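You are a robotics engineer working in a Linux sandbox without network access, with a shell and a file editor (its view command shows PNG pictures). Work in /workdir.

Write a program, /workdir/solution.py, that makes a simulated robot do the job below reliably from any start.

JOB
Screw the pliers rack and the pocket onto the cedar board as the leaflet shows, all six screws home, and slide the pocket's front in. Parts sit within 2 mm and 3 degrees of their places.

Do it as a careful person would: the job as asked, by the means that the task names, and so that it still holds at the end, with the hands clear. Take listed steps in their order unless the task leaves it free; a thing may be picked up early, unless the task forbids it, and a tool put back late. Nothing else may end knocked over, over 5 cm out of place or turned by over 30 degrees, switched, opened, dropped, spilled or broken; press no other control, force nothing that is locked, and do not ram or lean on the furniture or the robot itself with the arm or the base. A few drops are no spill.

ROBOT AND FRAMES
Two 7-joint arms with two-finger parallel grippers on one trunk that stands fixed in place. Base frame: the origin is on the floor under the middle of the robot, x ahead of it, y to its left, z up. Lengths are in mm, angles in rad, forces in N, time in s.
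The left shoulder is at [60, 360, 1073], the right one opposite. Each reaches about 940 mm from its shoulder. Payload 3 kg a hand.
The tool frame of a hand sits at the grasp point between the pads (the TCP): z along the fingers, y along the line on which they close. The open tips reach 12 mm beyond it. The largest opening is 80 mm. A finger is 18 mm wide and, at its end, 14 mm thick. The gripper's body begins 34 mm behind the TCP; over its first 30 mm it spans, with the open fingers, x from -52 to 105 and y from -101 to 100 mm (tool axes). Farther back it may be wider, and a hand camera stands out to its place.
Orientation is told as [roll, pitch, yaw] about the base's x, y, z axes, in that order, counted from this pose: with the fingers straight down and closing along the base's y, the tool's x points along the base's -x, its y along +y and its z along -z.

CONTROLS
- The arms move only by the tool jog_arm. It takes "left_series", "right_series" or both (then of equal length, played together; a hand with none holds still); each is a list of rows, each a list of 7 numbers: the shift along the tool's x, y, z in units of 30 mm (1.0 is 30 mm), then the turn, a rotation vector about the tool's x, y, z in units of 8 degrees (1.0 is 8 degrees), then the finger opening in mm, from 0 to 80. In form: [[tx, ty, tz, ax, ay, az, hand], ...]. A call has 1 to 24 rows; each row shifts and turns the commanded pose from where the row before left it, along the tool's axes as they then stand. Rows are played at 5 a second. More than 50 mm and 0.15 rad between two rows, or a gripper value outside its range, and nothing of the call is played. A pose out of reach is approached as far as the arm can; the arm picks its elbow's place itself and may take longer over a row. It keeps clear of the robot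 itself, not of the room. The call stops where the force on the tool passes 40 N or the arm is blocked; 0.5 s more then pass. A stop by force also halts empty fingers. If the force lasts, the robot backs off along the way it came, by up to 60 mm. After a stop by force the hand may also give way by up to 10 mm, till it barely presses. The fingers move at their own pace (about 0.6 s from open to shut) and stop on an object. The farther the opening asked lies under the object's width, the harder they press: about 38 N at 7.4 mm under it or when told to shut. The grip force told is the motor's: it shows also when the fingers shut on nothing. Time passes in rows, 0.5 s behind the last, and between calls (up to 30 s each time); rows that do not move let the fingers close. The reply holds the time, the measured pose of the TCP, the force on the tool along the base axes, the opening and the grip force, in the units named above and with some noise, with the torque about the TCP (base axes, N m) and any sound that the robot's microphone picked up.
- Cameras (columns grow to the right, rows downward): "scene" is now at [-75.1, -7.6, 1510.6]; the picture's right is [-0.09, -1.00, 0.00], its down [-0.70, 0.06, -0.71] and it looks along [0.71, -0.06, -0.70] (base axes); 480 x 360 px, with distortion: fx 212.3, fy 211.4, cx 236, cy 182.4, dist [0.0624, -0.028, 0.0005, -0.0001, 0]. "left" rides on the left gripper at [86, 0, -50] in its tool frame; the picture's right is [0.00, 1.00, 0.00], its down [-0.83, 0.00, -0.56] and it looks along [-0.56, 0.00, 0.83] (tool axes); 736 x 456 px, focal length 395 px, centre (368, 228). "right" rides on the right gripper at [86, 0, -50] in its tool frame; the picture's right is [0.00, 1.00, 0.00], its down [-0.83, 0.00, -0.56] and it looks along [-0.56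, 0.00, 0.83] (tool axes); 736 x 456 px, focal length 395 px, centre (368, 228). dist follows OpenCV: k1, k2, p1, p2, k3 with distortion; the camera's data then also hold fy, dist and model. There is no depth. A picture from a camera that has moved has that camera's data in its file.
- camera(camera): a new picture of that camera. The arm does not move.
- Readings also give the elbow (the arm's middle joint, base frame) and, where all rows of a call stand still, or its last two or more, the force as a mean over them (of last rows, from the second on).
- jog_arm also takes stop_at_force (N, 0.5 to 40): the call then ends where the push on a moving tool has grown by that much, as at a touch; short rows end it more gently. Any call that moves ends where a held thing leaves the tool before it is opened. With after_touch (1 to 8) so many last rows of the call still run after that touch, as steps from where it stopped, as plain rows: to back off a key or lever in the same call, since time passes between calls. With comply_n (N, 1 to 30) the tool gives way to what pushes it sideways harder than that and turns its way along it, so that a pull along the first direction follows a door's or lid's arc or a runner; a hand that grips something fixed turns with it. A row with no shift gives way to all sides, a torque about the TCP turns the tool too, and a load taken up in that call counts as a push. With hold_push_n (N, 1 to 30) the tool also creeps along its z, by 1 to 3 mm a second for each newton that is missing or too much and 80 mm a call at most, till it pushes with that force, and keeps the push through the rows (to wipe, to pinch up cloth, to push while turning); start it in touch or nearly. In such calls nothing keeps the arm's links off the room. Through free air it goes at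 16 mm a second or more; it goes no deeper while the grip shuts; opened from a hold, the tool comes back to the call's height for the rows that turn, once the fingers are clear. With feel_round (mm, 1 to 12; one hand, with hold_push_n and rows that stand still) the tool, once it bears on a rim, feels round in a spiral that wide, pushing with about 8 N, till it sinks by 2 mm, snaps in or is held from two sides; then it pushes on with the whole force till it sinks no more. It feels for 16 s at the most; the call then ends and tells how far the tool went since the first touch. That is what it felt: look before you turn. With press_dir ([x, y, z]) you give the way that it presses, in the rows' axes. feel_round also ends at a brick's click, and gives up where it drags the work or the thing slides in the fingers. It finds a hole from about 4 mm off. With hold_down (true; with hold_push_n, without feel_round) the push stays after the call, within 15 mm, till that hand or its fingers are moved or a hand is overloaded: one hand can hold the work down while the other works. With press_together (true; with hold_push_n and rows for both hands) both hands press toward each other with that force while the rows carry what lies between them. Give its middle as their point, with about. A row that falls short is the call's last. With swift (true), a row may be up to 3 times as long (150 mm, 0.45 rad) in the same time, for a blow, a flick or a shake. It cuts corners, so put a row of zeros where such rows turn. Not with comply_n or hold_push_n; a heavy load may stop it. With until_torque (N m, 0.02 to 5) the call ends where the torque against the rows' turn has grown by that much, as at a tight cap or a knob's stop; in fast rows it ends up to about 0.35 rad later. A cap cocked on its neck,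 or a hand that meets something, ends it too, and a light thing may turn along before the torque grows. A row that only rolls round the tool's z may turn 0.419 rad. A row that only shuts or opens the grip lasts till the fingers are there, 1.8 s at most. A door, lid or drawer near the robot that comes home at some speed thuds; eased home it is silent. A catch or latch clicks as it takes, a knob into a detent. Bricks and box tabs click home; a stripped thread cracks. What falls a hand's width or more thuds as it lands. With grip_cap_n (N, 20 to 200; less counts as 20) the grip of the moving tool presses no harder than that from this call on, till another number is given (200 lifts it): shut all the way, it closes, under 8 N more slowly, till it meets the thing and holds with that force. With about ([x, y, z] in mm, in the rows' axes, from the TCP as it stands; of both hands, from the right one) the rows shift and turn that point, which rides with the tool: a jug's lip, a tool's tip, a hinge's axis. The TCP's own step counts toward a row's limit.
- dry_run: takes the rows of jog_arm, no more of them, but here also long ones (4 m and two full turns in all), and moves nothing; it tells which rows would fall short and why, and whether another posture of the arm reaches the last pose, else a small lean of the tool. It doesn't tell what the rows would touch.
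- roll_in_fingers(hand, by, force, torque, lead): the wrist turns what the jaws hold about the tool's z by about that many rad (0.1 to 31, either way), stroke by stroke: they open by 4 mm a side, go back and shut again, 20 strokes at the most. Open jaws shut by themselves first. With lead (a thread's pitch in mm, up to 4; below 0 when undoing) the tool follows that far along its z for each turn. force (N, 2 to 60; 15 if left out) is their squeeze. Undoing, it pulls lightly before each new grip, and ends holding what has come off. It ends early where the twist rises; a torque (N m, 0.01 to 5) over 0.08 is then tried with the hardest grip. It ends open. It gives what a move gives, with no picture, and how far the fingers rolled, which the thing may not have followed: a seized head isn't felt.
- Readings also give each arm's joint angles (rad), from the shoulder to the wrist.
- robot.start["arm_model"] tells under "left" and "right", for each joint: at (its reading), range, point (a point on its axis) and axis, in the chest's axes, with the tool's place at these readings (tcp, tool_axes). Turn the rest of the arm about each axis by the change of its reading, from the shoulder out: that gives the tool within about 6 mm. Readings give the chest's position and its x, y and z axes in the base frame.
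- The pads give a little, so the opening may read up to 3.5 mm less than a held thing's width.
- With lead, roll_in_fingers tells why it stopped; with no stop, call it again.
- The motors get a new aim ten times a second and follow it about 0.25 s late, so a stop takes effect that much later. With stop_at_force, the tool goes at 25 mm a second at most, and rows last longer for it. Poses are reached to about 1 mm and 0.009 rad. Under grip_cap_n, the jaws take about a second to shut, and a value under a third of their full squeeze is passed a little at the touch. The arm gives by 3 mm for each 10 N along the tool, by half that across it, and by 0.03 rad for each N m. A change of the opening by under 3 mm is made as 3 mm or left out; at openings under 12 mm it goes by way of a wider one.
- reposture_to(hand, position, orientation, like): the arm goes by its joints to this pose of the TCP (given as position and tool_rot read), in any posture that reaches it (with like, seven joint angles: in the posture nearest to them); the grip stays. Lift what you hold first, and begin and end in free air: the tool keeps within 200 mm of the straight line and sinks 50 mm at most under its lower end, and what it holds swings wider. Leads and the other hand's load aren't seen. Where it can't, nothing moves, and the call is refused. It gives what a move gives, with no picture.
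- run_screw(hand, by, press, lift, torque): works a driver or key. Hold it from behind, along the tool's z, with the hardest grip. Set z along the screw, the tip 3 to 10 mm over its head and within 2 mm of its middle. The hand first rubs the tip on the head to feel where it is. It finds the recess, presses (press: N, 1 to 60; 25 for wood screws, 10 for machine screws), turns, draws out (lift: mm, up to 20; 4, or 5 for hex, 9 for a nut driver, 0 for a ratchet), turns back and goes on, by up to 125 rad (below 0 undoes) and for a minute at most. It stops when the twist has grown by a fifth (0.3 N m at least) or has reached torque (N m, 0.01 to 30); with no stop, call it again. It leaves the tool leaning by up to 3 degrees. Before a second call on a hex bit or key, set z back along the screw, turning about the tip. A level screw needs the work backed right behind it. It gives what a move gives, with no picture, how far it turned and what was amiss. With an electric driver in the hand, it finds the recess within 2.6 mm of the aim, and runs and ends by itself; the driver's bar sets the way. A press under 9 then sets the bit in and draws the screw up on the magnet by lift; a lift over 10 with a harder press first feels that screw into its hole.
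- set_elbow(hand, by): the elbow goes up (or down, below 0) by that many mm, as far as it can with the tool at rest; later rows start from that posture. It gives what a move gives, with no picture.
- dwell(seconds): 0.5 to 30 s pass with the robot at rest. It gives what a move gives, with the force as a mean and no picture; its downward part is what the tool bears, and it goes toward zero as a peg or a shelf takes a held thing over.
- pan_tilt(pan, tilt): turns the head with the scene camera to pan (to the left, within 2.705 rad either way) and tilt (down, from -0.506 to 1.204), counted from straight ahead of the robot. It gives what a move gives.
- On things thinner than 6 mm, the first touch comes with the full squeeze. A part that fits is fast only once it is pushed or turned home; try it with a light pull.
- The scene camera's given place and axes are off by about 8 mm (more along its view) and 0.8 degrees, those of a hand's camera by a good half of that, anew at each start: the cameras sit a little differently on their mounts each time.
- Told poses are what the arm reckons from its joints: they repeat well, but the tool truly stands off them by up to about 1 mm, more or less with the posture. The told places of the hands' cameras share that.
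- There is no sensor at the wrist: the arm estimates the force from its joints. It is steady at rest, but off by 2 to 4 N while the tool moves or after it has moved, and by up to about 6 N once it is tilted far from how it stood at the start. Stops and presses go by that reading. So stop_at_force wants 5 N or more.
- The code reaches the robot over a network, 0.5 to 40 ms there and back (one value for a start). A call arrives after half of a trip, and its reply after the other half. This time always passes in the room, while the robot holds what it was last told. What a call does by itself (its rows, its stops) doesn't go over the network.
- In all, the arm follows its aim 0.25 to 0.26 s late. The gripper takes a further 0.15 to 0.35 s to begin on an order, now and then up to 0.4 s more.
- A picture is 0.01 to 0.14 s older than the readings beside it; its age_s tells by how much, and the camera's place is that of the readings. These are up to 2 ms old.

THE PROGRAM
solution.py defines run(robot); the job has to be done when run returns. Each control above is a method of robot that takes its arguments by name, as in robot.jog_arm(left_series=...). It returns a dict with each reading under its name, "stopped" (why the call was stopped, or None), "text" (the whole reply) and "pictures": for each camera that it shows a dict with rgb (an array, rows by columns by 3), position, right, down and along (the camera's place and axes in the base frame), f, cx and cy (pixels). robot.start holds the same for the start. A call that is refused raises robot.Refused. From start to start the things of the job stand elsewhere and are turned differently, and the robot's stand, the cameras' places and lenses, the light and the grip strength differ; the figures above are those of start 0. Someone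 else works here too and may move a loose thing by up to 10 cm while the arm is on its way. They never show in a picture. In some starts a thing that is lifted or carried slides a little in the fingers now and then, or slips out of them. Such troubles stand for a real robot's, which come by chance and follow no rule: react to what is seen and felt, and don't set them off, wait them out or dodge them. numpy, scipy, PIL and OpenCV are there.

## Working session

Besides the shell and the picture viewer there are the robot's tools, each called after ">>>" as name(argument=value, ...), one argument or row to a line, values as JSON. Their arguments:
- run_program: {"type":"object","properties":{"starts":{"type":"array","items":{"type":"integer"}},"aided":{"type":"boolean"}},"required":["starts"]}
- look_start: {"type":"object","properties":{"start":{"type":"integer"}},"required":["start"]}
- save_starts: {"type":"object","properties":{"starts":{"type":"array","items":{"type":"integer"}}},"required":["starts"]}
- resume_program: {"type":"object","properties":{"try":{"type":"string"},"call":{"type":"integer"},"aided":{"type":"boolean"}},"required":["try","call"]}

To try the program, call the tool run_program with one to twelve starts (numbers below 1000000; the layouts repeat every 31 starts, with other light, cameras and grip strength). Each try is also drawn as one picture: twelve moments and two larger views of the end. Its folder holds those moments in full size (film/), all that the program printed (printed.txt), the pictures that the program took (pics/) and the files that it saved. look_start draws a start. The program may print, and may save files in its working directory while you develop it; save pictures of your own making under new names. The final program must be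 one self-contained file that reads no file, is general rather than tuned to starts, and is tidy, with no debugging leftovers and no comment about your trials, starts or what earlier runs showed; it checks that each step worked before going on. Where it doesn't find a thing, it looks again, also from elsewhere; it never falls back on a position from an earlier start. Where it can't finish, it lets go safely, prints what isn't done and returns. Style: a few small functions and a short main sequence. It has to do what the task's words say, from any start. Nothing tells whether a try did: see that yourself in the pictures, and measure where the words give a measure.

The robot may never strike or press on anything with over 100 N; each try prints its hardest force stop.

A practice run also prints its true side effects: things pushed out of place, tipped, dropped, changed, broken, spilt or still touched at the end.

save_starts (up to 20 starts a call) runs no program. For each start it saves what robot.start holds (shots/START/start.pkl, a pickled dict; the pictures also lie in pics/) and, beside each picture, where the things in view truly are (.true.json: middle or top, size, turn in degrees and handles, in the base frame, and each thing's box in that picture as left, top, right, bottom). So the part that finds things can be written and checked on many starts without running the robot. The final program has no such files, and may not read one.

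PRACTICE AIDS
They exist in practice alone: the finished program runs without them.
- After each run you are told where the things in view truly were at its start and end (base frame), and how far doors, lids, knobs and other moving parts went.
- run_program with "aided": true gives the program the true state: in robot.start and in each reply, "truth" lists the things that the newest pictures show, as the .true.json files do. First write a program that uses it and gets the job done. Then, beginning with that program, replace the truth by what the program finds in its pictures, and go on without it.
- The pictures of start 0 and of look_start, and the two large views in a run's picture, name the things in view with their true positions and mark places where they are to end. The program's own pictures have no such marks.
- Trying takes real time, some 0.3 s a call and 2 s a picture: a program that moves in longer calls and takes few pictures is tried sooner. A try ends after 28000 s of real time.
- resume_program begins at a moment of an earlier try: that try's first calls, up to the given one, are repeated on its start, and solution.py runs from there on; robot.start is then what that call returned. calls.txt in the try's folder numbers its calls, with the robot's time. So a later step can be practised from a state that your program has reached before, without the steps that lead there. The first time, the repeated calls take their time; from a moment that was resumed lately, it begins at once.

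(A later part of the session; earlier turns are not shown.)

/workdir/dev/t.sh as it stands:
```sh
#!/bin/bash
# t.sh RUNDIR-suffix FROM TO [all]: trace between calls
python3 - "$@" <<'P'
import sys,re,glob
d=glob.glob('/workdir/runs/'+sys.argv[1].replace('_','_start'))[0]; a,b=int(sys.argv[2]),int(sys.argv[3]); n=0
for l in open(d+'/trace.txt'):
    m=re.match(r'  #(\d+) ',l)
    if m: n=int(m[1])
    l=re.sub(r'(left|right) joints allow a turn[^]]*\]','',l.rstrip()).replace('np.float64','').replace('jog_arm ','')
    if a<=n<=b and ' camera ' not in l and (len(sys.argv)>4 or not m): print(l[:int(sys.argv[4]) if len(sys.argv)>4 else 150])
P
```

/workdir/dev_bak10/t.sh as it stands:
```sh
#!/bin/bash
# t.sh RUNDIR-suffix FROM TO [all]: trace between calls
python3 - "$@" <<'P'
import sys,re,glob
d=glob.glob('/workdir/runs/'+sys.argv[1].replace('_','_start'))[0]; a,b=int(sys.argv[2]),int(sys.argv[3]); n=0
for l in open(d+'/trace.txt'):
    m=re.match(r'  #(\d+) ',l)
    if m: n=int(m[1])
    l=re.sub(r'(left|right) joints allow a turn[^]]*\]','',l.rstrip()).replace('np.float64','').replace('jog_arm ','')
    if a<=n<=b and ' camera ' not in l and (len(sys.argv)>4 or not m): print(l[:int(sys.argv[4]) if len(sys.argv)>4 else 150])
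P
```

```bash
cd /workdir; ls runs/053_start189/state_3*.pkl runs/050_start161/state_[12]*.pkl; dev/t.sh 053_189 322 335 150; dev/t.sh 050_161 184 192 120 | head -20; cat dev/scr.sh; cat dev/m3.py
```

```text
runs/050_start161/state_107.pkl
runs/050_start161/state_148.pkl
runs/050_start161/state_185.pkl
runs/050_start161/state_186.pkl
runs/050_start161/state_190.pkl
runs/050_start161/state_194.pkl
runs/050_start161/state_198.pkl
runs/050_start161/state_202.pkl
runs/050_start161/state_205.pkl
runs/050_start161/state_208.pkl
runs/050_start161/state_211.pkl
runs/050_start161/state_214.pkl
runs/053_start189/state_302.pkl
runs/053_start189/state_324.pkl
runs/053_start189/state_325.pkl
runs/053_start189/state_329.pkl
  #322 {'right': 6} t=513.0 | [673.0, 145.9, 1029.6] [-0.002, -0.295, 0.686] F[1.6, -1.2, -2.8] T[0.08, 0.28, -0.33] o41.9 g29.5 J[0.5, 0.7, 0.2, 1.3,
  #323 {'right': 7} t=514.9 | [698.2, -8.1, 1041.0] [-0.002, -0.302, 0.688] F[2.1, 0.3, -3.2] T[-0.07, 0.26, -0.09] o41.9 g29.9 J[0.3, 0.4, 0.2, 1.6, 
driver [-0.3, -0.1, -0.0, -0.0, 0.09, -0.03] tip in tool [58.58, -0.11, 189.28]
confirm board [673.0, -1.2, 739.8, -97.84] [0.82 0.   0.9  0.82]
confirm pliers bar [663.9, 75.9, 775.8, -97.97] [0.28 0.   0.91 0.95]
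moved [-0.3  0.1 -0.2] local [-75.1, -19.5, 36.0, -0.13, 0.0, 0.0]
STATE 324
=== STEP place the left block
  #325 {'right': 15} t=518.1 | [570.6, -416.8, 1077.8] [0.002, -0.021, 0.054] F[2.5, 0.7, 0.8] T[-0.09, 0.47, -0.11] o17.9 g0.0 J[-0.1, -0.1, -0.0, 2.
PRINT Trying to place the left block: stopped in row 13 (right hand): the held thing left the tool.
STATE 325
=== STEP get ready
  #326 {'left': 3} t=519.4 | [560.3, 451.0, 1078.5] [0.0, 0.002, -0.002] F[1.6, 1.4, 0.9] T[-0.07, 0.01, -0.18] o43.4 g0.0 J[0.1, -0.1, -0.2, 2.2, -0.
  #327 {'left': 2} t=520.4 | [560.1, 451.2, 1079.7] [0.0, 0.002, -0.002] F[1.3, 1.9, 0.7] T[-0.12, 0.03, -0.25] o43.4 g0.1 J[0.1, -0.1, -0.2, 2.2, -0.
  #328 {'right': 3} t=521.9 | [570.4, -417.0, 1077.9] [0.002, -0.021, 0.056] F[1.9, 0.6, 0.2] T[-0.09, 0.41, -0.11] o28.0 g0.1 J[-0.1, -0.1, -0.0, 2.2
  #329 {'right': 2} t=522.8 | [570.3, -417.0, 1079.9] [0.002, -0.021, 0.056] F[1.8, -0.2, -0.2] T[-0.01, 0.4, -0.12] o28.0 g0.0 J[-0.1, -0.1, -0.0, 2.
PRINT Trying to get ready: the driver cannot be taken up again.
STATE 329
=== STEP clear the hands
  #330 {'left': 3} t=524.3 | [560.1, 451.2, 1079.7] [0.0, 0.002, -0.002] F[1.4, 1.9, 0.8] T[-0.13, 0.03, -0.25] o53.3 g0.0 J[0.1, -0.1, -0.2, 2.2, -0.
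  #331 {'left': 2} t=525.3 | [560.1, 451.2, 1079.6] [0.0, 0.002, -0.002] F[1.3, 1.8, 0.6] T[-0.12, 0.03, -0.25] o53.3 g0.0 J[0.1, -0.1, -0.2, 2.2, -0.
  #332 {'right': 3} t=526.6 | [570.3, -417.0, 1079.9] [0.002, -0.021, 0.056] F[1.7, -0.2, -0.1] T[0.0, 0.4, -0.12] o38.1 g0.1 J[-0.1, -0.1, -0.0, 2.2,
  #333 {'right': 2} t=527.5 | [570.3, -417.0, 1079.9] [0.002, -0.021, 0.056] F[1.7, -0.2, -0.2] T[0.0, 0.4, -0.12] o38.1 g0.0 J[-0.1, -0.1, -0.0, 2.2,
  #334 {'right': 4} t=528.8 | [560.3, -449.9, 1079.7] [0.0, -0.004, -0.002] F[1.8, 0.9, 0.4] T[-0.16, 0.39, -0.13] o38.1 g0.0 J[-0.1, -0.1, -0.1, 2.2,
PRINT Not done: place the left block
  #184 {'right': 8} t=297.5 | [685.8, 22.4, 1040.0] [0.003, -0.3, 0.731] F[-1.5, -0.4, -5.1] T[0.25, -0.09, 0.03] o41.9 
driver [-0.4, 0.6, -0.2, 0.0, 0.11, 0.18] tip in tool [57.89, 0.82, 188.85]
confirm board [661.9, 39.3, 739.9, -81.99] [0.09 0.   0.95 0.8 ]
confirm spacer [641.6, 182.5, 755.9, 8.11] [0.1  0.01 0.96 0.43]
moved [ 0.2  0.1 -0.1] local [-144.6, -0.2, 16.0, 90.1, 0.0, 0.0]
STATE 185
=== STEP place the right spacer
  #186 {'right': 16} t=300.5 | [599.6, -298.3, 1068.1] [0.0, -0.093, 0.235] F[-0.7, 0.9, -0.2] T[-0.05, 0.02, 0.08] o0.0
PRINT Trying to place the right spacer: stopped in row 10 (right hand): the held thing left the tool.
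STATE 186
=== STEP get ready
  #187 {'left': 3} t=301.8 | [560.5, 450.3, 1080.3] [0.002, 0.002, 0.002] F[-2.1, -1.0, 0.8] T[0.07, -0.08, 0.0] o51.2 g
  #188 {'left': 5} t=303.3 | [560.6, 450.3, 1130.3] [0.004, 0.002, 0.002] F[-2.5, -0.3, -0.6] T[0.08, -0.17, -0.1] o51.2
  #189 {'right': 3} t=304.8 | [599.7, -298.3, 1068.1] [0.0, -0.093, 0.235] F[-0.6, 0.5, 0.0] T[-0.02, -0.02, 0.13] o9.9 
  #190 {'right': 5} t=306.3 | [599.7, -298.1, 1118.1] [0.0, -0.093, 0.235] F[0.1, -1.9, 1.7] T[0.15, 0.14, -0.09] o9.9 g
PRINT Trying to get ready: the driver has been dropped.
STATE 190
=== STEP get ready
  #191 {'left': 3} t=307.8 | [560.6, 450.4, 1130.2] [0.002, 0.002, 0.002] F[-2.9, -0.2, -0.7] T[0.09, -0.22, -0.11] o61.
  #192 {'left': 5} t=309.3 | [560.4, 449.9, 1180.8] [0.002, 0.002, 0.002] F[-1.9, -0.9, -0.9] T[0.26, -0.1, -0.08] o61.4
#!/bin/bash
python3 /workdir/dev/drv2.py $1 | sed 's/|[-0-9,]*)/)/g'; grep -hE '^(local|place|screwed|aim error)' /workdir/runs/${1/_/_start}*/trace.txt | sed 's/, 0.0, 0.0\]/]/; s/np.float64//g' | tr '\n' ' ' | sed 's/ place/\nplace/g; s/  */ /g'; echo


def run(robot):
    bench = load_state(robot, '/workdir/runs/043_start168/state_131.pkl')
    def cycle(bench, part):
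        part.last_seen, part.known = part.middle, False
        if part.shape is part.kind:
            for _ in range(2):
                before = part.pose
                roll_over(bench, part)
                if part.shape is not part.kind: break
        get_to_know(bench, part)
    for part in [bench.all(SPACER)[0], bench.all(BLOCK)[0], bench.all(SPACER)[1], bench.all(BLOCK)[1]]:
        if not attempt(bench, 'cycle', cycle, (part,)):
            attempt(bench, 'get ready', get_ready)
```

```bash
cd /workdir; ls; ls dev; wc -l dev/p*.py dev/main.py; cat dev/final.sh; cat dev/go.sh; cat dev/main.py
```

```text
__pycache__
dev
dev_bak1
dev_bak10
dev_bak2
dev_bak3
dev_bak4
dev_bak5
dev_bak6
dev_bak7
dev_bak8
dev_bak9
pics
runs
shots
solution.py
start0
survey.py
aims.py
ba.py
bars.py
build.sh
cal_run.py
dbg.py
drv.py
drv2.py
ed.py
endpics.py
expo.py
fake.py
final.sh
fixed21.pkl
go.sh
h4_0.pkl
h4_1.pkl
holds.pkl
hue.py
kin.py
last.py
layouts.py
lib0.py
lk.py
m1.py
m2.py
m3.py
main.py
mont.py
p1.py
p1_old.py
p2.py
p3.py
p4.py
p5.py
picks.py
picks2.py
pp.py
scr.sh
sink.pkl
slips.py
sum.py
t.sh
t3.py
t_206.py
t_bar.py
t_bar2.py
t_cal.py
t_cal2.py
t_cal3.py
t_cal4.py
t_conf.py
t_conf2.py
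t_d3.py
t_drv.py
t_drv2.py
t_far.py
t_find.py
t_head.py
t_head2.py
t_hold.py
t_hold2.py
t_hold3.py
t_hold4.py
t_hold5.py
t_p2.py
t_piv.py
t_piv2.py
t_plan.py
t_plan2.py
t_reach.py
t_reach2.py
t_seat.py
t_sink.py
t_sink2.py
t_sink3.py
t_sink4.py
t_tip.py
t_told.py
t_told2.py
t_weak.py
t_weak2.py
t_weak3.py
tr.sh
trace.txt
tv.py
vis0.py
x1.py
  510 dev/p1.py
  269 dev/p1_old.py
  137 dev/p2.py
  184 dev/p3.py
  357 dev/p4.py
  428 dev/p5.py
   15 dev/picks.py
   24 dev/picks2.py
    9 dev/pp.py
   10 dev/main.py
 1943 total
#!/bin/bash
# final build: no logging
cd /workdir; cat dev/p1.py dev/p2.py dev/p3.py dev/p4.py dev/p5.py dev/main.py | grep -v '^ *log(' | grep -v '^ *bench.mouth = ' > ${1:-solution.py}
python3 -m py_compile ${1:-solution.py}; python3 -m pyflakes ${1:-solution.py}; wc -l ${1:-solution.py}; grep -n "log(\|mouth = mouth\|desc(" ${1:-solution.py} | grep -v "np.log("
#!/bin/bash
# go.sh BUDGET [RUN(025_0) CALL [STEPS]]
cd /workdir; dev/build.sh dev/m2.py
if [ -n "$2" ]; then R=$(basename runs/${2/_/_start}); echo "RESUME=('$R',$3)" >> solution.py; ls runs/$R/state_$3.pkl; else echo "RESUME=None" >> solution.py; fi
echo "BUDGET=$1; STEPS=${4:-999}" >> solution.py
python3 -m pyflakes solution.py 2>/dev/null


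def run(robot):
    bench, ready, setbacks = Bench(robot), False, 0
    while open_steps(bench) and setbacks < MOST_SETBACKS and not beyond_repair(bench):
        ready = attempt(bench, *open_steps(bench)[0]) if ready else attempt(bench, 'get ready', get_ready)
        setbacks += not ready
    attempt(bench, 'clear the hands', clear_hands)
    for name, _, _ in open_steps(bench):
        print('Not done:', name)
```

```bash
cd /workdir; cat dev/p1.py
```

```text
"""Builds the holder board of the leaflet: pliers rack, pocket and the pocket's front.

Poses are 4x4 matrices in the base frame (mm, rad). A part's frame lies in the middle of its
underside with x along its length; the board's x runs from the rack to the pocket.
"""
import contextlib
import itertools

import cv2
import numpy as np
from numpy.linalg import inv, norm
from scipy.optimize import least_squares
from scipy.spatial import ConvexHull
from scipy.spatial.transform import Rotation

TABLE = 740.0
CARRY = TABLE + 88
DRIVER_GRIP = 196.0
GRIPPER_EDGE = (-54.0, 0.0, -33.0)
QUARTER = np.pi / 2
UP = np.array([0.0, 0.0, 1.0])
DOWN = np.diag([-1.0, 1.0, -1.0, 1.0])


class Setback(Exception):
    """A step has not worked."""


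def require(condition, complaint):
    if not condition:
        raise Setback(complaint)


# ---------------------------------------------------------------- poses

def frame(x=0.0, y=0.0, z=0.0, yaw=0.0, pitch=0.0, roll=0.0):
    pose = np.eye(4)
    pose[:3, :3] = Rotation.from_euler('xyz', [roll, pitch, yaw]).as_matrix()
    pose[:3, 3] = x, y, z
    return pose


def hand_at(point, yaw=0.0, tilt=0.0):
    """Tool pose with the fingers down, turned by yaw and leaning forward by tilt."""
    return frame(*point, yaw, -tilt) @ DOWN


def apply(pose, points):
    return np.asarray(points, float) @ pose[:3, :3].T + pose[:3, 3]


def raised(pose, height):
    return frame(z=height) @ pose


def yaw_of(pose):
    return np.arctan2(-pose[0, 1], pose[1, 1])


def wrap(angle):
    return (angle + np.pi) % (2 * np.pi) - np.pi


def apart(a, b):
    """Distance and angle between two poses."""
    return norm(a[:3, 3] - b[:3, 3]), Rotation.from_matrix(a[:3, :3].T @ b[:3, :3]).magnitude()


# ---------------------------------------------------------------- shapes of the things

def box(length, width, top, x=0.0, y=0.0, bottom=0.0):
    return np.array([[x - length / 2, y - width / 2, bottom], [x + length / 2, y + width / 2, top]])


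def corners(solid):
    return np.array(list(itertools.product(*solid.T)))


def outline(solid):
    return [(a, b) for a, b in itertools.combinations(corners(solid), 2) if (a != b).sum() == 1]


def circle(x, z, radius):
    points = [(x + radius * np.cos(a), radius * np.sin(a), z) for a in np.linspace(0, 2 * np.pi, 17)]
    return list(zip(points, points[1:]))


class Shape:
    """A thing's edges as points with directions, the boxes it fills, and the tint of its upper face."""

    def __init__(self, name, solids, lines, tint=None, spacing=3.0, face=None):
        self.name, self.solids, self.tint = name, solids, tint
        self.bounds = np.array([np.min(solids, axis=(0, 1)), np.max(solids, axis=(0, 1))])
        self.size, self.pivot = self.bounds[1] - self.bounds[0], self.bounds.mean(0)
        self.face = self.bounds[1, 2] if face is None else face
        points, directions = [], []
        for a, b in np.array(lines, float):
            count = max(1, int(norm(b - a) / spacing))
            points += [a + (b - a) * (i + 0.5) / count for i in range(count)]
            directions += [(b - a) / norm(b - a)] * count
        self.points, self.directions = np.array(points), np.array(directions)


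def plain_shape(name, solid, tint, holes=()):
    return Shape(name, [solid], outline(solid) + [line for x in holes for line in circle(x, solid[1, 2], 4.2)], tint)


def board_shape():
    recesses = [box(33, 73, 19, x, bottom=16) for x in (-145, -5)]
    recesses += [box(27, 57, 19, x, bottom=16) for x in (66, 146)]
    solids = [box(360, 140, 16)]
    for low, high in recesses:
        x, width = (low[0] + high[0]) / 2, high[0] - low[0]
        solids += [box(width + 8, 4, 19, x, y) for y in (low[1] - 2, high[1] + 2)]
        solids += [box(4, 2 * high[1], 19, side) for side in (low[0] - 2, high[0] + 2)]
    solids += [box(360, 30, 19, y=y) for y in (-55, 55)] + [box(16, 140, 19, x) for x in (-172, 172)]
    lines = [line for solid in [box(360, 140, 19)] + recesses for line in outline(solid)]
    return Shape('board', solids, lines, REDWOOD, spacing=4.0)


def block_shape():
    """The groove runs along the side toward -y."""
    body, groove = box(56, 26, 20), box(56, 6.3, 15.8, y=-9.85, bottom=9.2)
    solids = [box(56, 26, 9.2), box(56, 26, 20, bottom=15.8), box(56, 19.7, 20, y=3.15)]
    notch = [(a, b) for a, b in outline(groove) if a[1] > -12 or a[2] == b[2]]
    return Shape('grooved block', solids, outline(body) + notch + circle(0, 20, 4.2), REDWOOD, 2.0)


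def front_shape():
    plate, lip = box(56, 65, 5, x=-5), box(10, 65, 20, x=28)
    return Shape('pocket front', [plate, lip], outline(plate) + outline(lip), PALE, face=5)


def driver_shape():
    """The electric driver from its tip up: the outline that the holding hand sees, the red bar toward -x."""
    lines = [((-16.5, y, 120), (-16.5, y, 214)) for y in (-20.65, 20.65)] + [((-19.05, -14, 112.85), (-19.05, 14, 112.85))]
    lines += [((-29.75, y, 106), (-20, y, 106)) for y in (-4, 4)] + [((-29.75, -2.5, 96.55), (-29.75, 2.5, 96.55))] * 7
    driver = Shape('driver', [box(37, 37, 220, bottom=114), box(14, 8, 106, x=-22, bottom=98)], lines, spacing=2.0)
    driver.pivot = np.array([0, 0, 210])
    return driver


# Tints against the table's colour, as logarithms: red over green, green over blue, and red alone.
REDWOOD, WALNUT, PALE, TAN = (0.53, 0.27, 0.75), (0.57, 0.04, 0.15), (0.23, -0.04, 0.85), (0.39, 0.15, 0.65)
STEEL, GREEN = (0.26, -0.09, 0.3), (0, 0, -0.1)

BOARD, BLOCK, FRONT, DRIVER = board_shape(), block_shape(), front_shape(), driver_shape()
SPACER = plain_shape('spacer', box(72, 32, 20), WALNUT, holes=[20])
BAR = plain_shape('pliers bar', box(186, 24, 14), PALE, holes=[-70, 70])
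STAND = plain_shape('screw stand', box(90, 60, 28), TAN)
HOLDER = plain_shape('tool block', box(190, 70, 70), TAN, holes=[-42, 42])
SIDEWAYS = {shape: plain_shape(shape.name, box(*shape.size[[0, 2, 1]]), shape.tint) for shape in (SPACER, BLOCK)}
PILOTS = np.array([[-145, 20, 16], [-5, 20, 16], [66, 0, 16], [146, 0, 16]], float)
NOWHERE = frame(-5000)


class Thing:
    """A thing of the job. It rides on its carrier (the board, a hand) if it has one."""

    def __init__(self, shape, pose=NOWHERE):
        self.kind, self.shape, self.last_seen, self.known = shape, shape, None, shape not in SIDEWAYS
        self.started, self.screwed, self.width, self.bias, self.load = [], [], 0.0, np.eye(4), 0.0
        self.put(pose)

    def put(self, pose, carrier=None):
        self.carrier, self.local = carrier, pose if carrier is None else inv(carrier.pose) @ pose

    def take(self, arm, width, seen, ray):
        """Notes how a hand holds it. Its height is known; the bias is by how much the camera errs along the ray."""
        self.width, self.bias = width, frame(*ray @ seen[:3, :3] * (self.pose - seen)[2, 3] / ray[2])
        self.put(seen @ self.bias, arm)

    def lose(self):
        """Forgets where it is and which way round it lies."""
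        self.last_seen, self.known = self.middle, self.kind not in SIDEWAYS
        self.put(NOWHERE)

    @property
    def forms(self):
        """The shapes that it may show: a spacer or block that has been lost may have tumbled onto its side."""
        return [self.kind] if self.known or self.last_seen is None else [self.kind, SIDEWAYS[self.kind]]

    @property
    def pose(self):
        return self.local if self.carrier is None else self.carrier.pose @ self.local

    @property
    def middle(self):
        return apply(self.pose, self.shape.bounds.mean(0))

    @property
    def points(self):
        return apply(self.pose, self.shape.points)

    @property
    def top(self):
        return self.points[:, 2].max()

    def distance(self, points):
        """How far these points lie outside its footprint (below 0 inside)."""
        low, high = self.shape.bounds[:, :2]
        local = apply(inv(self.pose), points)[..., :2]
        beyond = np.maximum(low - local, local - high)
        return norm(beyond.clip(0), axis=-1) + beyond.max(-1).clip(None, 0)

    def gap(self, other):
        return min(self.distance(other.points).min(), other.distance(self.points).min())


# ---------------------------------------------------------------- pictures

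def nominal_mount():
    mount, lean = np.eye(4), np.arctan2(0.5613, 0.8277)
    mount[:3] = [[0, -np.cos(lean), -np.sin(lean), 86], [1, 0, 0, 0], [0, -np.sin(lean), np.cos(lean), -50]]
    return mount


def told_turn(picture):
    """The tool's orientation that goes with the camera axes told in a picture."""
    axes = np.column_stack([picture[key] for key in ('right', 'down', 'along')])
    return Rotation.from_matrix(axes @ nominal_mount()[:3, :3].T).as_matrix()


def table_colour(picture):
    """The colour of the green table top in a picture that shows much of it."""
    rgb = cv2.blur(np.asarray(picture['rgb'], np.float32), (5, 5)) + 6
    redness = np.log(rgb[..., 0] / rgb[..., 1])
    return np.median(rgb[redness < np.percentile(redness, 10) + 0.06], axis=0)


class View:
    """A picture of a hand's camera. The fingers and the known things hide parts of it."""

    def __init__(self, picture, arm, things):
        self.arm, self.tool, self.things, self.focal = arm, arm.pose, things, picture['f']
        self.centre = np.array([picture['cx'], picture['cy']]) - 0.5
        self.image = cv2.GaussianBlur(np.asarray(picture['rgb'], np.float32), (0, 0), 0.7)
        self.fingers = [box(24, 34, 14, y=side * (arm.opening / 2 + 15), bottom=-40) for side in (-1, 1)]

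    @property
    def camera(self):
        return self.tool @ self.arm.mount

    def project(self, points):
        local = apply(inv(self.camera), points)
        return self.centre + self.focal * local[..., :2] / np.maximum(local[..., 2:], 1.0)

    def on_plane(self, pixels, height):
        """The points at that height which these pixels show."""
        flat = (np.asarray(pixels, float) - self.centre) / self.focal
        rays = np.concatenate([flat, np.ones_like(flat[..., :1])], -1) @ self.camera[:3, :3].T
        return self.camera[:3, 3] + rays * (height - self.camera[2, 3]) / np.minimum(rays[..., 2:], -0.05)

    def sample(self, pixels):
        pixels = pixels.astype(np.float32)
        return cv2.remap(self.image, pixels[..., 0], pixels[..., 1], cv2.INTER_LINEAR, borderMode=cv2.BORDER_REPLICATE)

    def likeness(self, points, tint):
        """How well the colours at a grid of points agree with a tint (0 to 1)."""
        rgb = self.sample(self.project(points))
        logs = np.log((rgb + 6) / self.arm.table_colour)
        misfit = np.dstack([-np.diff(logs), logs[..., 0]]) - tint
        overexposed = (rgb[..., [0, 1, 0]] > 240) & (misfit < 0)
        return np.exp(-((misfit / np.where(overexposed, 3, 1) / [0.14, 0.18, 0.6]) ** 2).sum(-1))

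    def pieces(self, thing):
        """The thing and what is mounted on it: their poses in its frame and their shapes."""
        return [(np.eye(4), thing.shape)] + [(part.local, part.shape) for part in self.things if part.carrier is thing]

    def shows(self, points, thing=None, place=None):
        """Which points lie in the picture with nothing in front of them, with that thing taken to be at place."""
        pixels = self.project(points)
        seen = np.all((pixels > 4) & (pixels < np.array(self.image.shape[1::-1]) - 5), axis=-1)
        others = [(other.pose, other.shape.solids) for other in self.things
                  if thing is None or thing not in (other, other.carrier)]
        own = [(place @ local, shape.solids) for local, shape in self.pieces(thing)] if thing else []
        for pose, solids in [(self.tool, self.fingers), *others, *own]:
            eye = apply(inv(pose), self.camera[:3, 3])
            rays = apply(inv(pose), points) - eye + 1e-9
            for low, high in solids:
                a, b = (low + 0.2 - eye) / rays, (high - 0.2 - eye) / rays
                seen &= np.minimum(a, b).max(-1).clip(0) > np.minimum(np.maximum(a, b).min(-1), 1)
        return seen


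def grid(pose, half, step):
    """Points of the plane z = 0 of pose, in rows along its x."""
    x, y = np.meshgrid(*[step * np.arange(-(h // step), h // step + 1) for h in np.broadcast_to(half, 2)], indexing='ij')
    return apply(pose, np.dstack([x, y, 0 * x]))


def edge_profiles(view, thing, pose, free, reach):
    """For each visible edge point: the contrast along its normal, and how a change of pose shifts it."""
    shape, pieces = thing.shape, view.pieces(thing)
    points = np.vstack([apply(local, piece.points) for local, piece in pieces])
    directions = np.vstack([piece.directions @ local[:3, :3].T for local, piece in pieces])
    seen = view.shows(apply(pose, points), thing, pose)
    require(seen.sum() >= 10, f'the {shape.name} is not in view')
    points = points[seen]
    pixels = view.project(apply(pose, points))
    along = view.project(apply(pose, points + 0.5 * directions[seen])) - pixels
    normals = along[:, ::-1] * [-1, 1] / (norm(along, axis=1, keepdims=True) + 1e-9)
    units = {name: 1.0 if name in 'xyz' else 2 / shape.size.max() for name in free}
    pivot = frame(*shape.pivot)

    def changed(change):
        return pose @ pivot @ frame(**{n: c * units[n] for n, c in zip(free, change)}) @ inv(pivot)

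    shifts = np.stack([((view.project(apply(changed(0.1 * e), points)) - pixels) * normals).sum(1) / 0.1
                       for e in np.eye(len(free))], axis=1)
    span = int(2 * min(np.abs(shifts).sum(1).max() * reach, 150)) + 10
    line = pixels[:, None] + normals[:, None] * (np.arange(-span, span + 1) / 2)[:, None]
    colour = sum(view.sample(line + side * normals[:, None, ::-1] * [-1, 1]) for side in (-1, 0, 1)) / 3
    slope = norm(colour[:, 2:] - colour[:, :-2], axis=2)
    return slope / (norm(colour[:, span], axis=1, keepdims=True) + 60), shifts, changed


def search_pose(view, thing, pose, free, reach):
    """The pose, within reach (mm), at which the most edges of the thing meet contrast."""
    contrast, shifts, changed = edge_profiles(view, thing, pose, free, reach)
    count = int(np.clip(reach * np.abs(shifts).max() / 1.5, 3, 12))
    width = max(1.0, reach * np.abs(shifts).max() / count)
    merit = cv2.dilate(contrast / (contrast + 0.04), np.ones((1, 2 * int(width / 1.5) + 1)))
    merit = cv2.GaussianBlur(merit, (0, 1), width)
    changes = np.array(list(itertools.product(np.linspace(-reach, reach, 2 * count + 1), repeat=len(free))), np.float32)
    some = np.arange(0, len(shifts), 1 + len(shifts) // 220)
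    columns = (2 * changes @ shifts[some].T.astype(np.float32) + merit.shape[1] / 2).astype(np.int32)
    merits = merit[some, columns.clip(0, merit.shape[1] - 1)].sum(1)
    return changed(changes[(merits * (1 - 0.02 * norm(changes, axis=1) / reach)).argmax()])


def refine_pose(view, thing, pose, free, window):
    """One least-squares step onto the nearest edges; also gives the share of edge points that met one."""
    contrast, shifts, changed = edge_profiles(view, thing, pose, free, 0)
    offsets = (np.arange(contrast.shape[1]) - contrast.shape[1] // 2) / 2
    left, mid, right = contrast[:, :-2], contrast[:, 1:-1], contrast[:, 2:]
    peaks = (mid >= left) & (mid > right) & (np.abs(offsets[1:-1]) <= window)
    best = (mid * peaks / (1 + (offsets[1:-1] / window) ** 2)).argmax(1)
    left, mid, right, peaks = (a[np.arange(len(best)), best] for a in (left, mid, right, peaks))
    gaps = offsets[1:-1][best] + peaks * (right - left) / 4 / (2 * mid - left - right + 1e-9)
    trust, change = peaks * mid / (mid + 0.04), np.zeros(len(free))
    for _ in range(6):
        weights = trust / (1 + ((gaps - shifts @ change) / (window / 3)) ** 2)
        change = np.linalg.solve((shifts.T * weights) @ shifts + 0.3 * np.eye(len(free)), shifts.T @ (weights * gaps))
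    return changed(change), np.mean(peaks & (mid > 0.018) & (np.abs(gaps - shifts @ change) < 1.0))


FLAT = ('x', 'y', 'yaw')
LEVEL = ('x', 'y', 'z', 'yaw')
ANYHOW = ('x', 'y', 'z', 'yaw', 'pitch', 'roll')


def best_of(fits):
    return max(fits, key=lambda found: found[1])


def fit(view, thing, reach=4.0, free=FLAT, fine=None, start=None):
    """Lays the thing's edges onto the picture, from where it is and from the best place within reach.

    Gives the pose and the match (0 to 1)."""
    poses, fits = [thing.pose if start is None else start], []
    try:
        while reach > 1.0:
            poses[1:] = [search_pose(view, thing, poses[-1], free, reach)]
            reach /= 3.5
        for pose in poses[::-1]:
            for window in (3.0, 2.0, 1.5):
                pose, match = refine_pose(view, thing, pose, fine or free, window)
            fits.append((pose, match))
    except Setback:
        fits.append((poses[-1], 0.0))
    return best_of(fits)


def face_of(shape, pose):
    """A grid of points on the upper face of a thing at that pose."""
    return grid(pose @ frame(z=shape.face), 0.4 * shape.size[:2], shape.size[1] / 8)


def share_shown(view, thing, pose):
    return view.shows(face_of(thing.shape, pose), thing, pose).mean()


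def tint_match(view, thing, pose):
    """How well the visible upper face of the thing, at that pose, has its tint."""
    points = face_of(thing.shape, pose)
    seen = view.shows(points, thing, pose)
    return view.likeness(points, thing.shape.tint)[seen].mean() if seen.any() else 0.0


def confirm(view, thing, reach=6.0):
    """Corrects the thing's pose by the view; False if the view does not show it there."""
    fits = []
    for shape in thing.forms:
        thing.shape = shape
        if shape is BOARD:
            starts = [raised(thing.pose, TABLE + error - thing.pose[2, 3]) for error in (0, -1.5, 1.5)]
            pose, match = best_of(fit(view, thing, reach, fine=LEVEL, start=start) for start in starts)
        else:
            pose, match = fit(view, thing, reach)
            match = max(match, fit(view, thing, 0, LEVEL, start=pose)[1])
        fits.append((match, tint_match(view, thing, pose), pose, shape))
    match, tint, pose, thing.shape = max(fits, key=lambda found: found[0])
    log('confirm', thing.shape.name, desc(pose)[:4], np.round([*apart(pose, thing.pose), match, tint], 2), '' if thing.shape is thing.kind else 'SIDEWAYS')
    if match < (0.55 if thing.shape is BOARD else 0.45) or match + tint < 0.9:
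        return False
    thing.put(pose, thing.carrier)
    return True


def insist(found, thing):
    """A thing that is not found where it should be counts as lost."""
    if not found:
        thing.lose()
        raise Setback(f'the {thing.shape.name} is not where it should be')


def expect(view, thing, reach=6.0):
    insist(confirm(view, thing, reach), thing)


def ends_match(view, thing):
    """The share of its crosswise edges that have contrast near them: long edges also fit a thing shifted along them."""
    pose = fit(view, thing, 0, LEVEL)[0]
    contrast, shifts, _ = edge_profiles(view, thing, pose, ('x',), 2.5)
    offsets = np.abs(np.arange(contrast.shape[1]) - contrast.shape[1] // 2) / 2
    met = (contrast * (offsets <= 1 + 2.5 * np.abs(shifts))).max(1) > 0.03
    log('ends', round(np.abs(shifts[met]).sum() / (np.abs(shifts).sum() + 1), 2))
    return np.abs(shifts[met]).sum() / (np.abs(shifts).sum() + 1)


def groove_shade(view, block, pose):
    """How dark a stripe the view shows along the side where a block at that pose has its groove."""
    points = apply(pose, [[(x, -13.5, z) for x in range(-22, 23, 2)] for z in np.arange(18.5, 3, -0.5)])
    if view.shows(points, block, pose).mean() < 0.9:
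        return 0.0
    red = np.log(view.sample(view.project(points))[..., 0].mean(1) + 10)
    return max(min(red[:row].max(), red[row:].max()) - red[row] for row in range(4, 22))


def hole_radius(view, place):
    """The radius of the dark patch around that place: 4 mm at a countersink, less than 3 at a hole's far end."""
    red = view.sample(view.project(grid(place, 7, 0.25)))[..., 0]
    return 0.25 * np.sqrt(np.sum(red < 0.9 * np.median(red)) / np.pi)


def patches(view, shape, table):
    """Poses on the table at which a patch has the shape's tint and size, the best first."""
    step = max(2.5, shape.size[1] / 12)
    points = grid(frame(760, view.tool[1, 3], TABLE + shape.face), (260, 480), step)
    likeness = view.likeness(points, shape.tint) * view.shows(points) * (table.margin(points) > -20)
    spread = grid(np.eye(4), norm(shape.size[:2]) / 2 + 5 * step, step)
    yaws, scores = np.linspace(-np.pi, 0, 36, endpoint=False), []
    for yaw in yaws:
        distance = Thing(shape, frame(yaw=yaw)).distance(spread) / step
        inside, around = (0.5 - distance).clip(0, 1), (distance > 1) & (distance < 4)
        scores.append(cv2.filter2D(likeness, -1, inside / inside.sum() - around / around.sum(),
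                                   borderType=cv2.BORDER_CONSTANT))
    score, turn = np.max(scores, axis=0), np.argmax(scores, axis=0)
    peaks = np.argwhere((score > 0.25) & (score == cv2.dilate(score, np.ones((11, 11)))))
    return [(score[i, j], frame(*points[i, j, :2], TABLE, yaws[turn[i, j]]))
            for i, j in sorted(peaks, key=lambda peak: -score[tuple(peak)])[:4]]


def sightings(view, shape, table):
    """The things of that shape which the view shows on the table, each with its merit."""
    found, thing = [], Thing(shape)
    for score, pose in patches(view, shape, table):
        turns = range(4) if shape is FRONT else (0, 2)
        pose, match = best_of(fit(view, thing, 10, start=pose @ frame(yaw=QUARTER * k)) for k in turns)
        if match > 0.45 and score + match > (1.25 if shape is BOARD else 1.05) and tint_match(view, thing, pose) > 0.3:
            found.append((score + match, Thing(shape, pose)))
    return found


class Table:
    """The part of the table top that has been seen."""

    def __init__(self):
        self.seen, self.edges = np.empty((0, 2)), None

    def extend(self, view):
        points = grid(frame(750, 0, TABLE), (350, 800), 8)
        green = (view.likeness(points, GREEN) > 0.35) & view.shows(points)
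        green = cv2.morphologyEx(green.astype(np.uint8), cv2.MORPH_OPEN, np.ones((4, 4)))
        _, labels, stats, _ = cv2.connectedComponentsWithStats(green)
        require(len(stats) > 1, 'the table is not in view')
        hull = ConvexHull(np.vstack([self.seen, points[labels == 1 + stats[1:, cv2.CC_STAT_AREA].argmax(), :2]]))
        self.seen, self.edges = hull.points[hull.vertices], hull.equations

    def margin(self, points):
        """How far these points lie inside its edges."""
        return -(np.asarray(points)[..., :2] @ self.edges[:, :2].T + self.edges[:, 2]).max(-1)


def pilot_pixel(view, board, pose, hole):
    """Where the picture shows that pilot hole, a dark dot, of a board near that pose; None if it does not."""
    points = grid(pose @ frame(*hole), 7, 0.2)
    if not view.shows(points[::70, ::70] + 4 * UP, board, pose).all():
        return None
    red = view.sample(view.project(points))[..., 0]
    smooth = cv2.GaussianBlur(np.log(red + 10), (0, 0), 5)
    xx, yy, xy = (cv2.Sobel(smooth, -1, *order)[14:-14, 14:-14] for order in ((2, 0), (0, 2), (1, 1)))
    hollow = (xx + yy) / 2 - np.hypot((xx - yy) / 2, xy)
    if hollow.max() < 0.006:
        return None
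    i, j = np.unravel_index(hollow.argmax(), hollow.shape)
    patch, places = red[i:i + 29, j:j + 29], points[i:i + 29, j:j + 29]
    weights = (0.85 * np.median(patch) - patch).clip(1e-6) * (norm(places - places[14, 14], axis=-1) < 2.8)
    return view.project(np.average(places.reshape(-1, 3), axis=0, weights=weights.ravel()))
```

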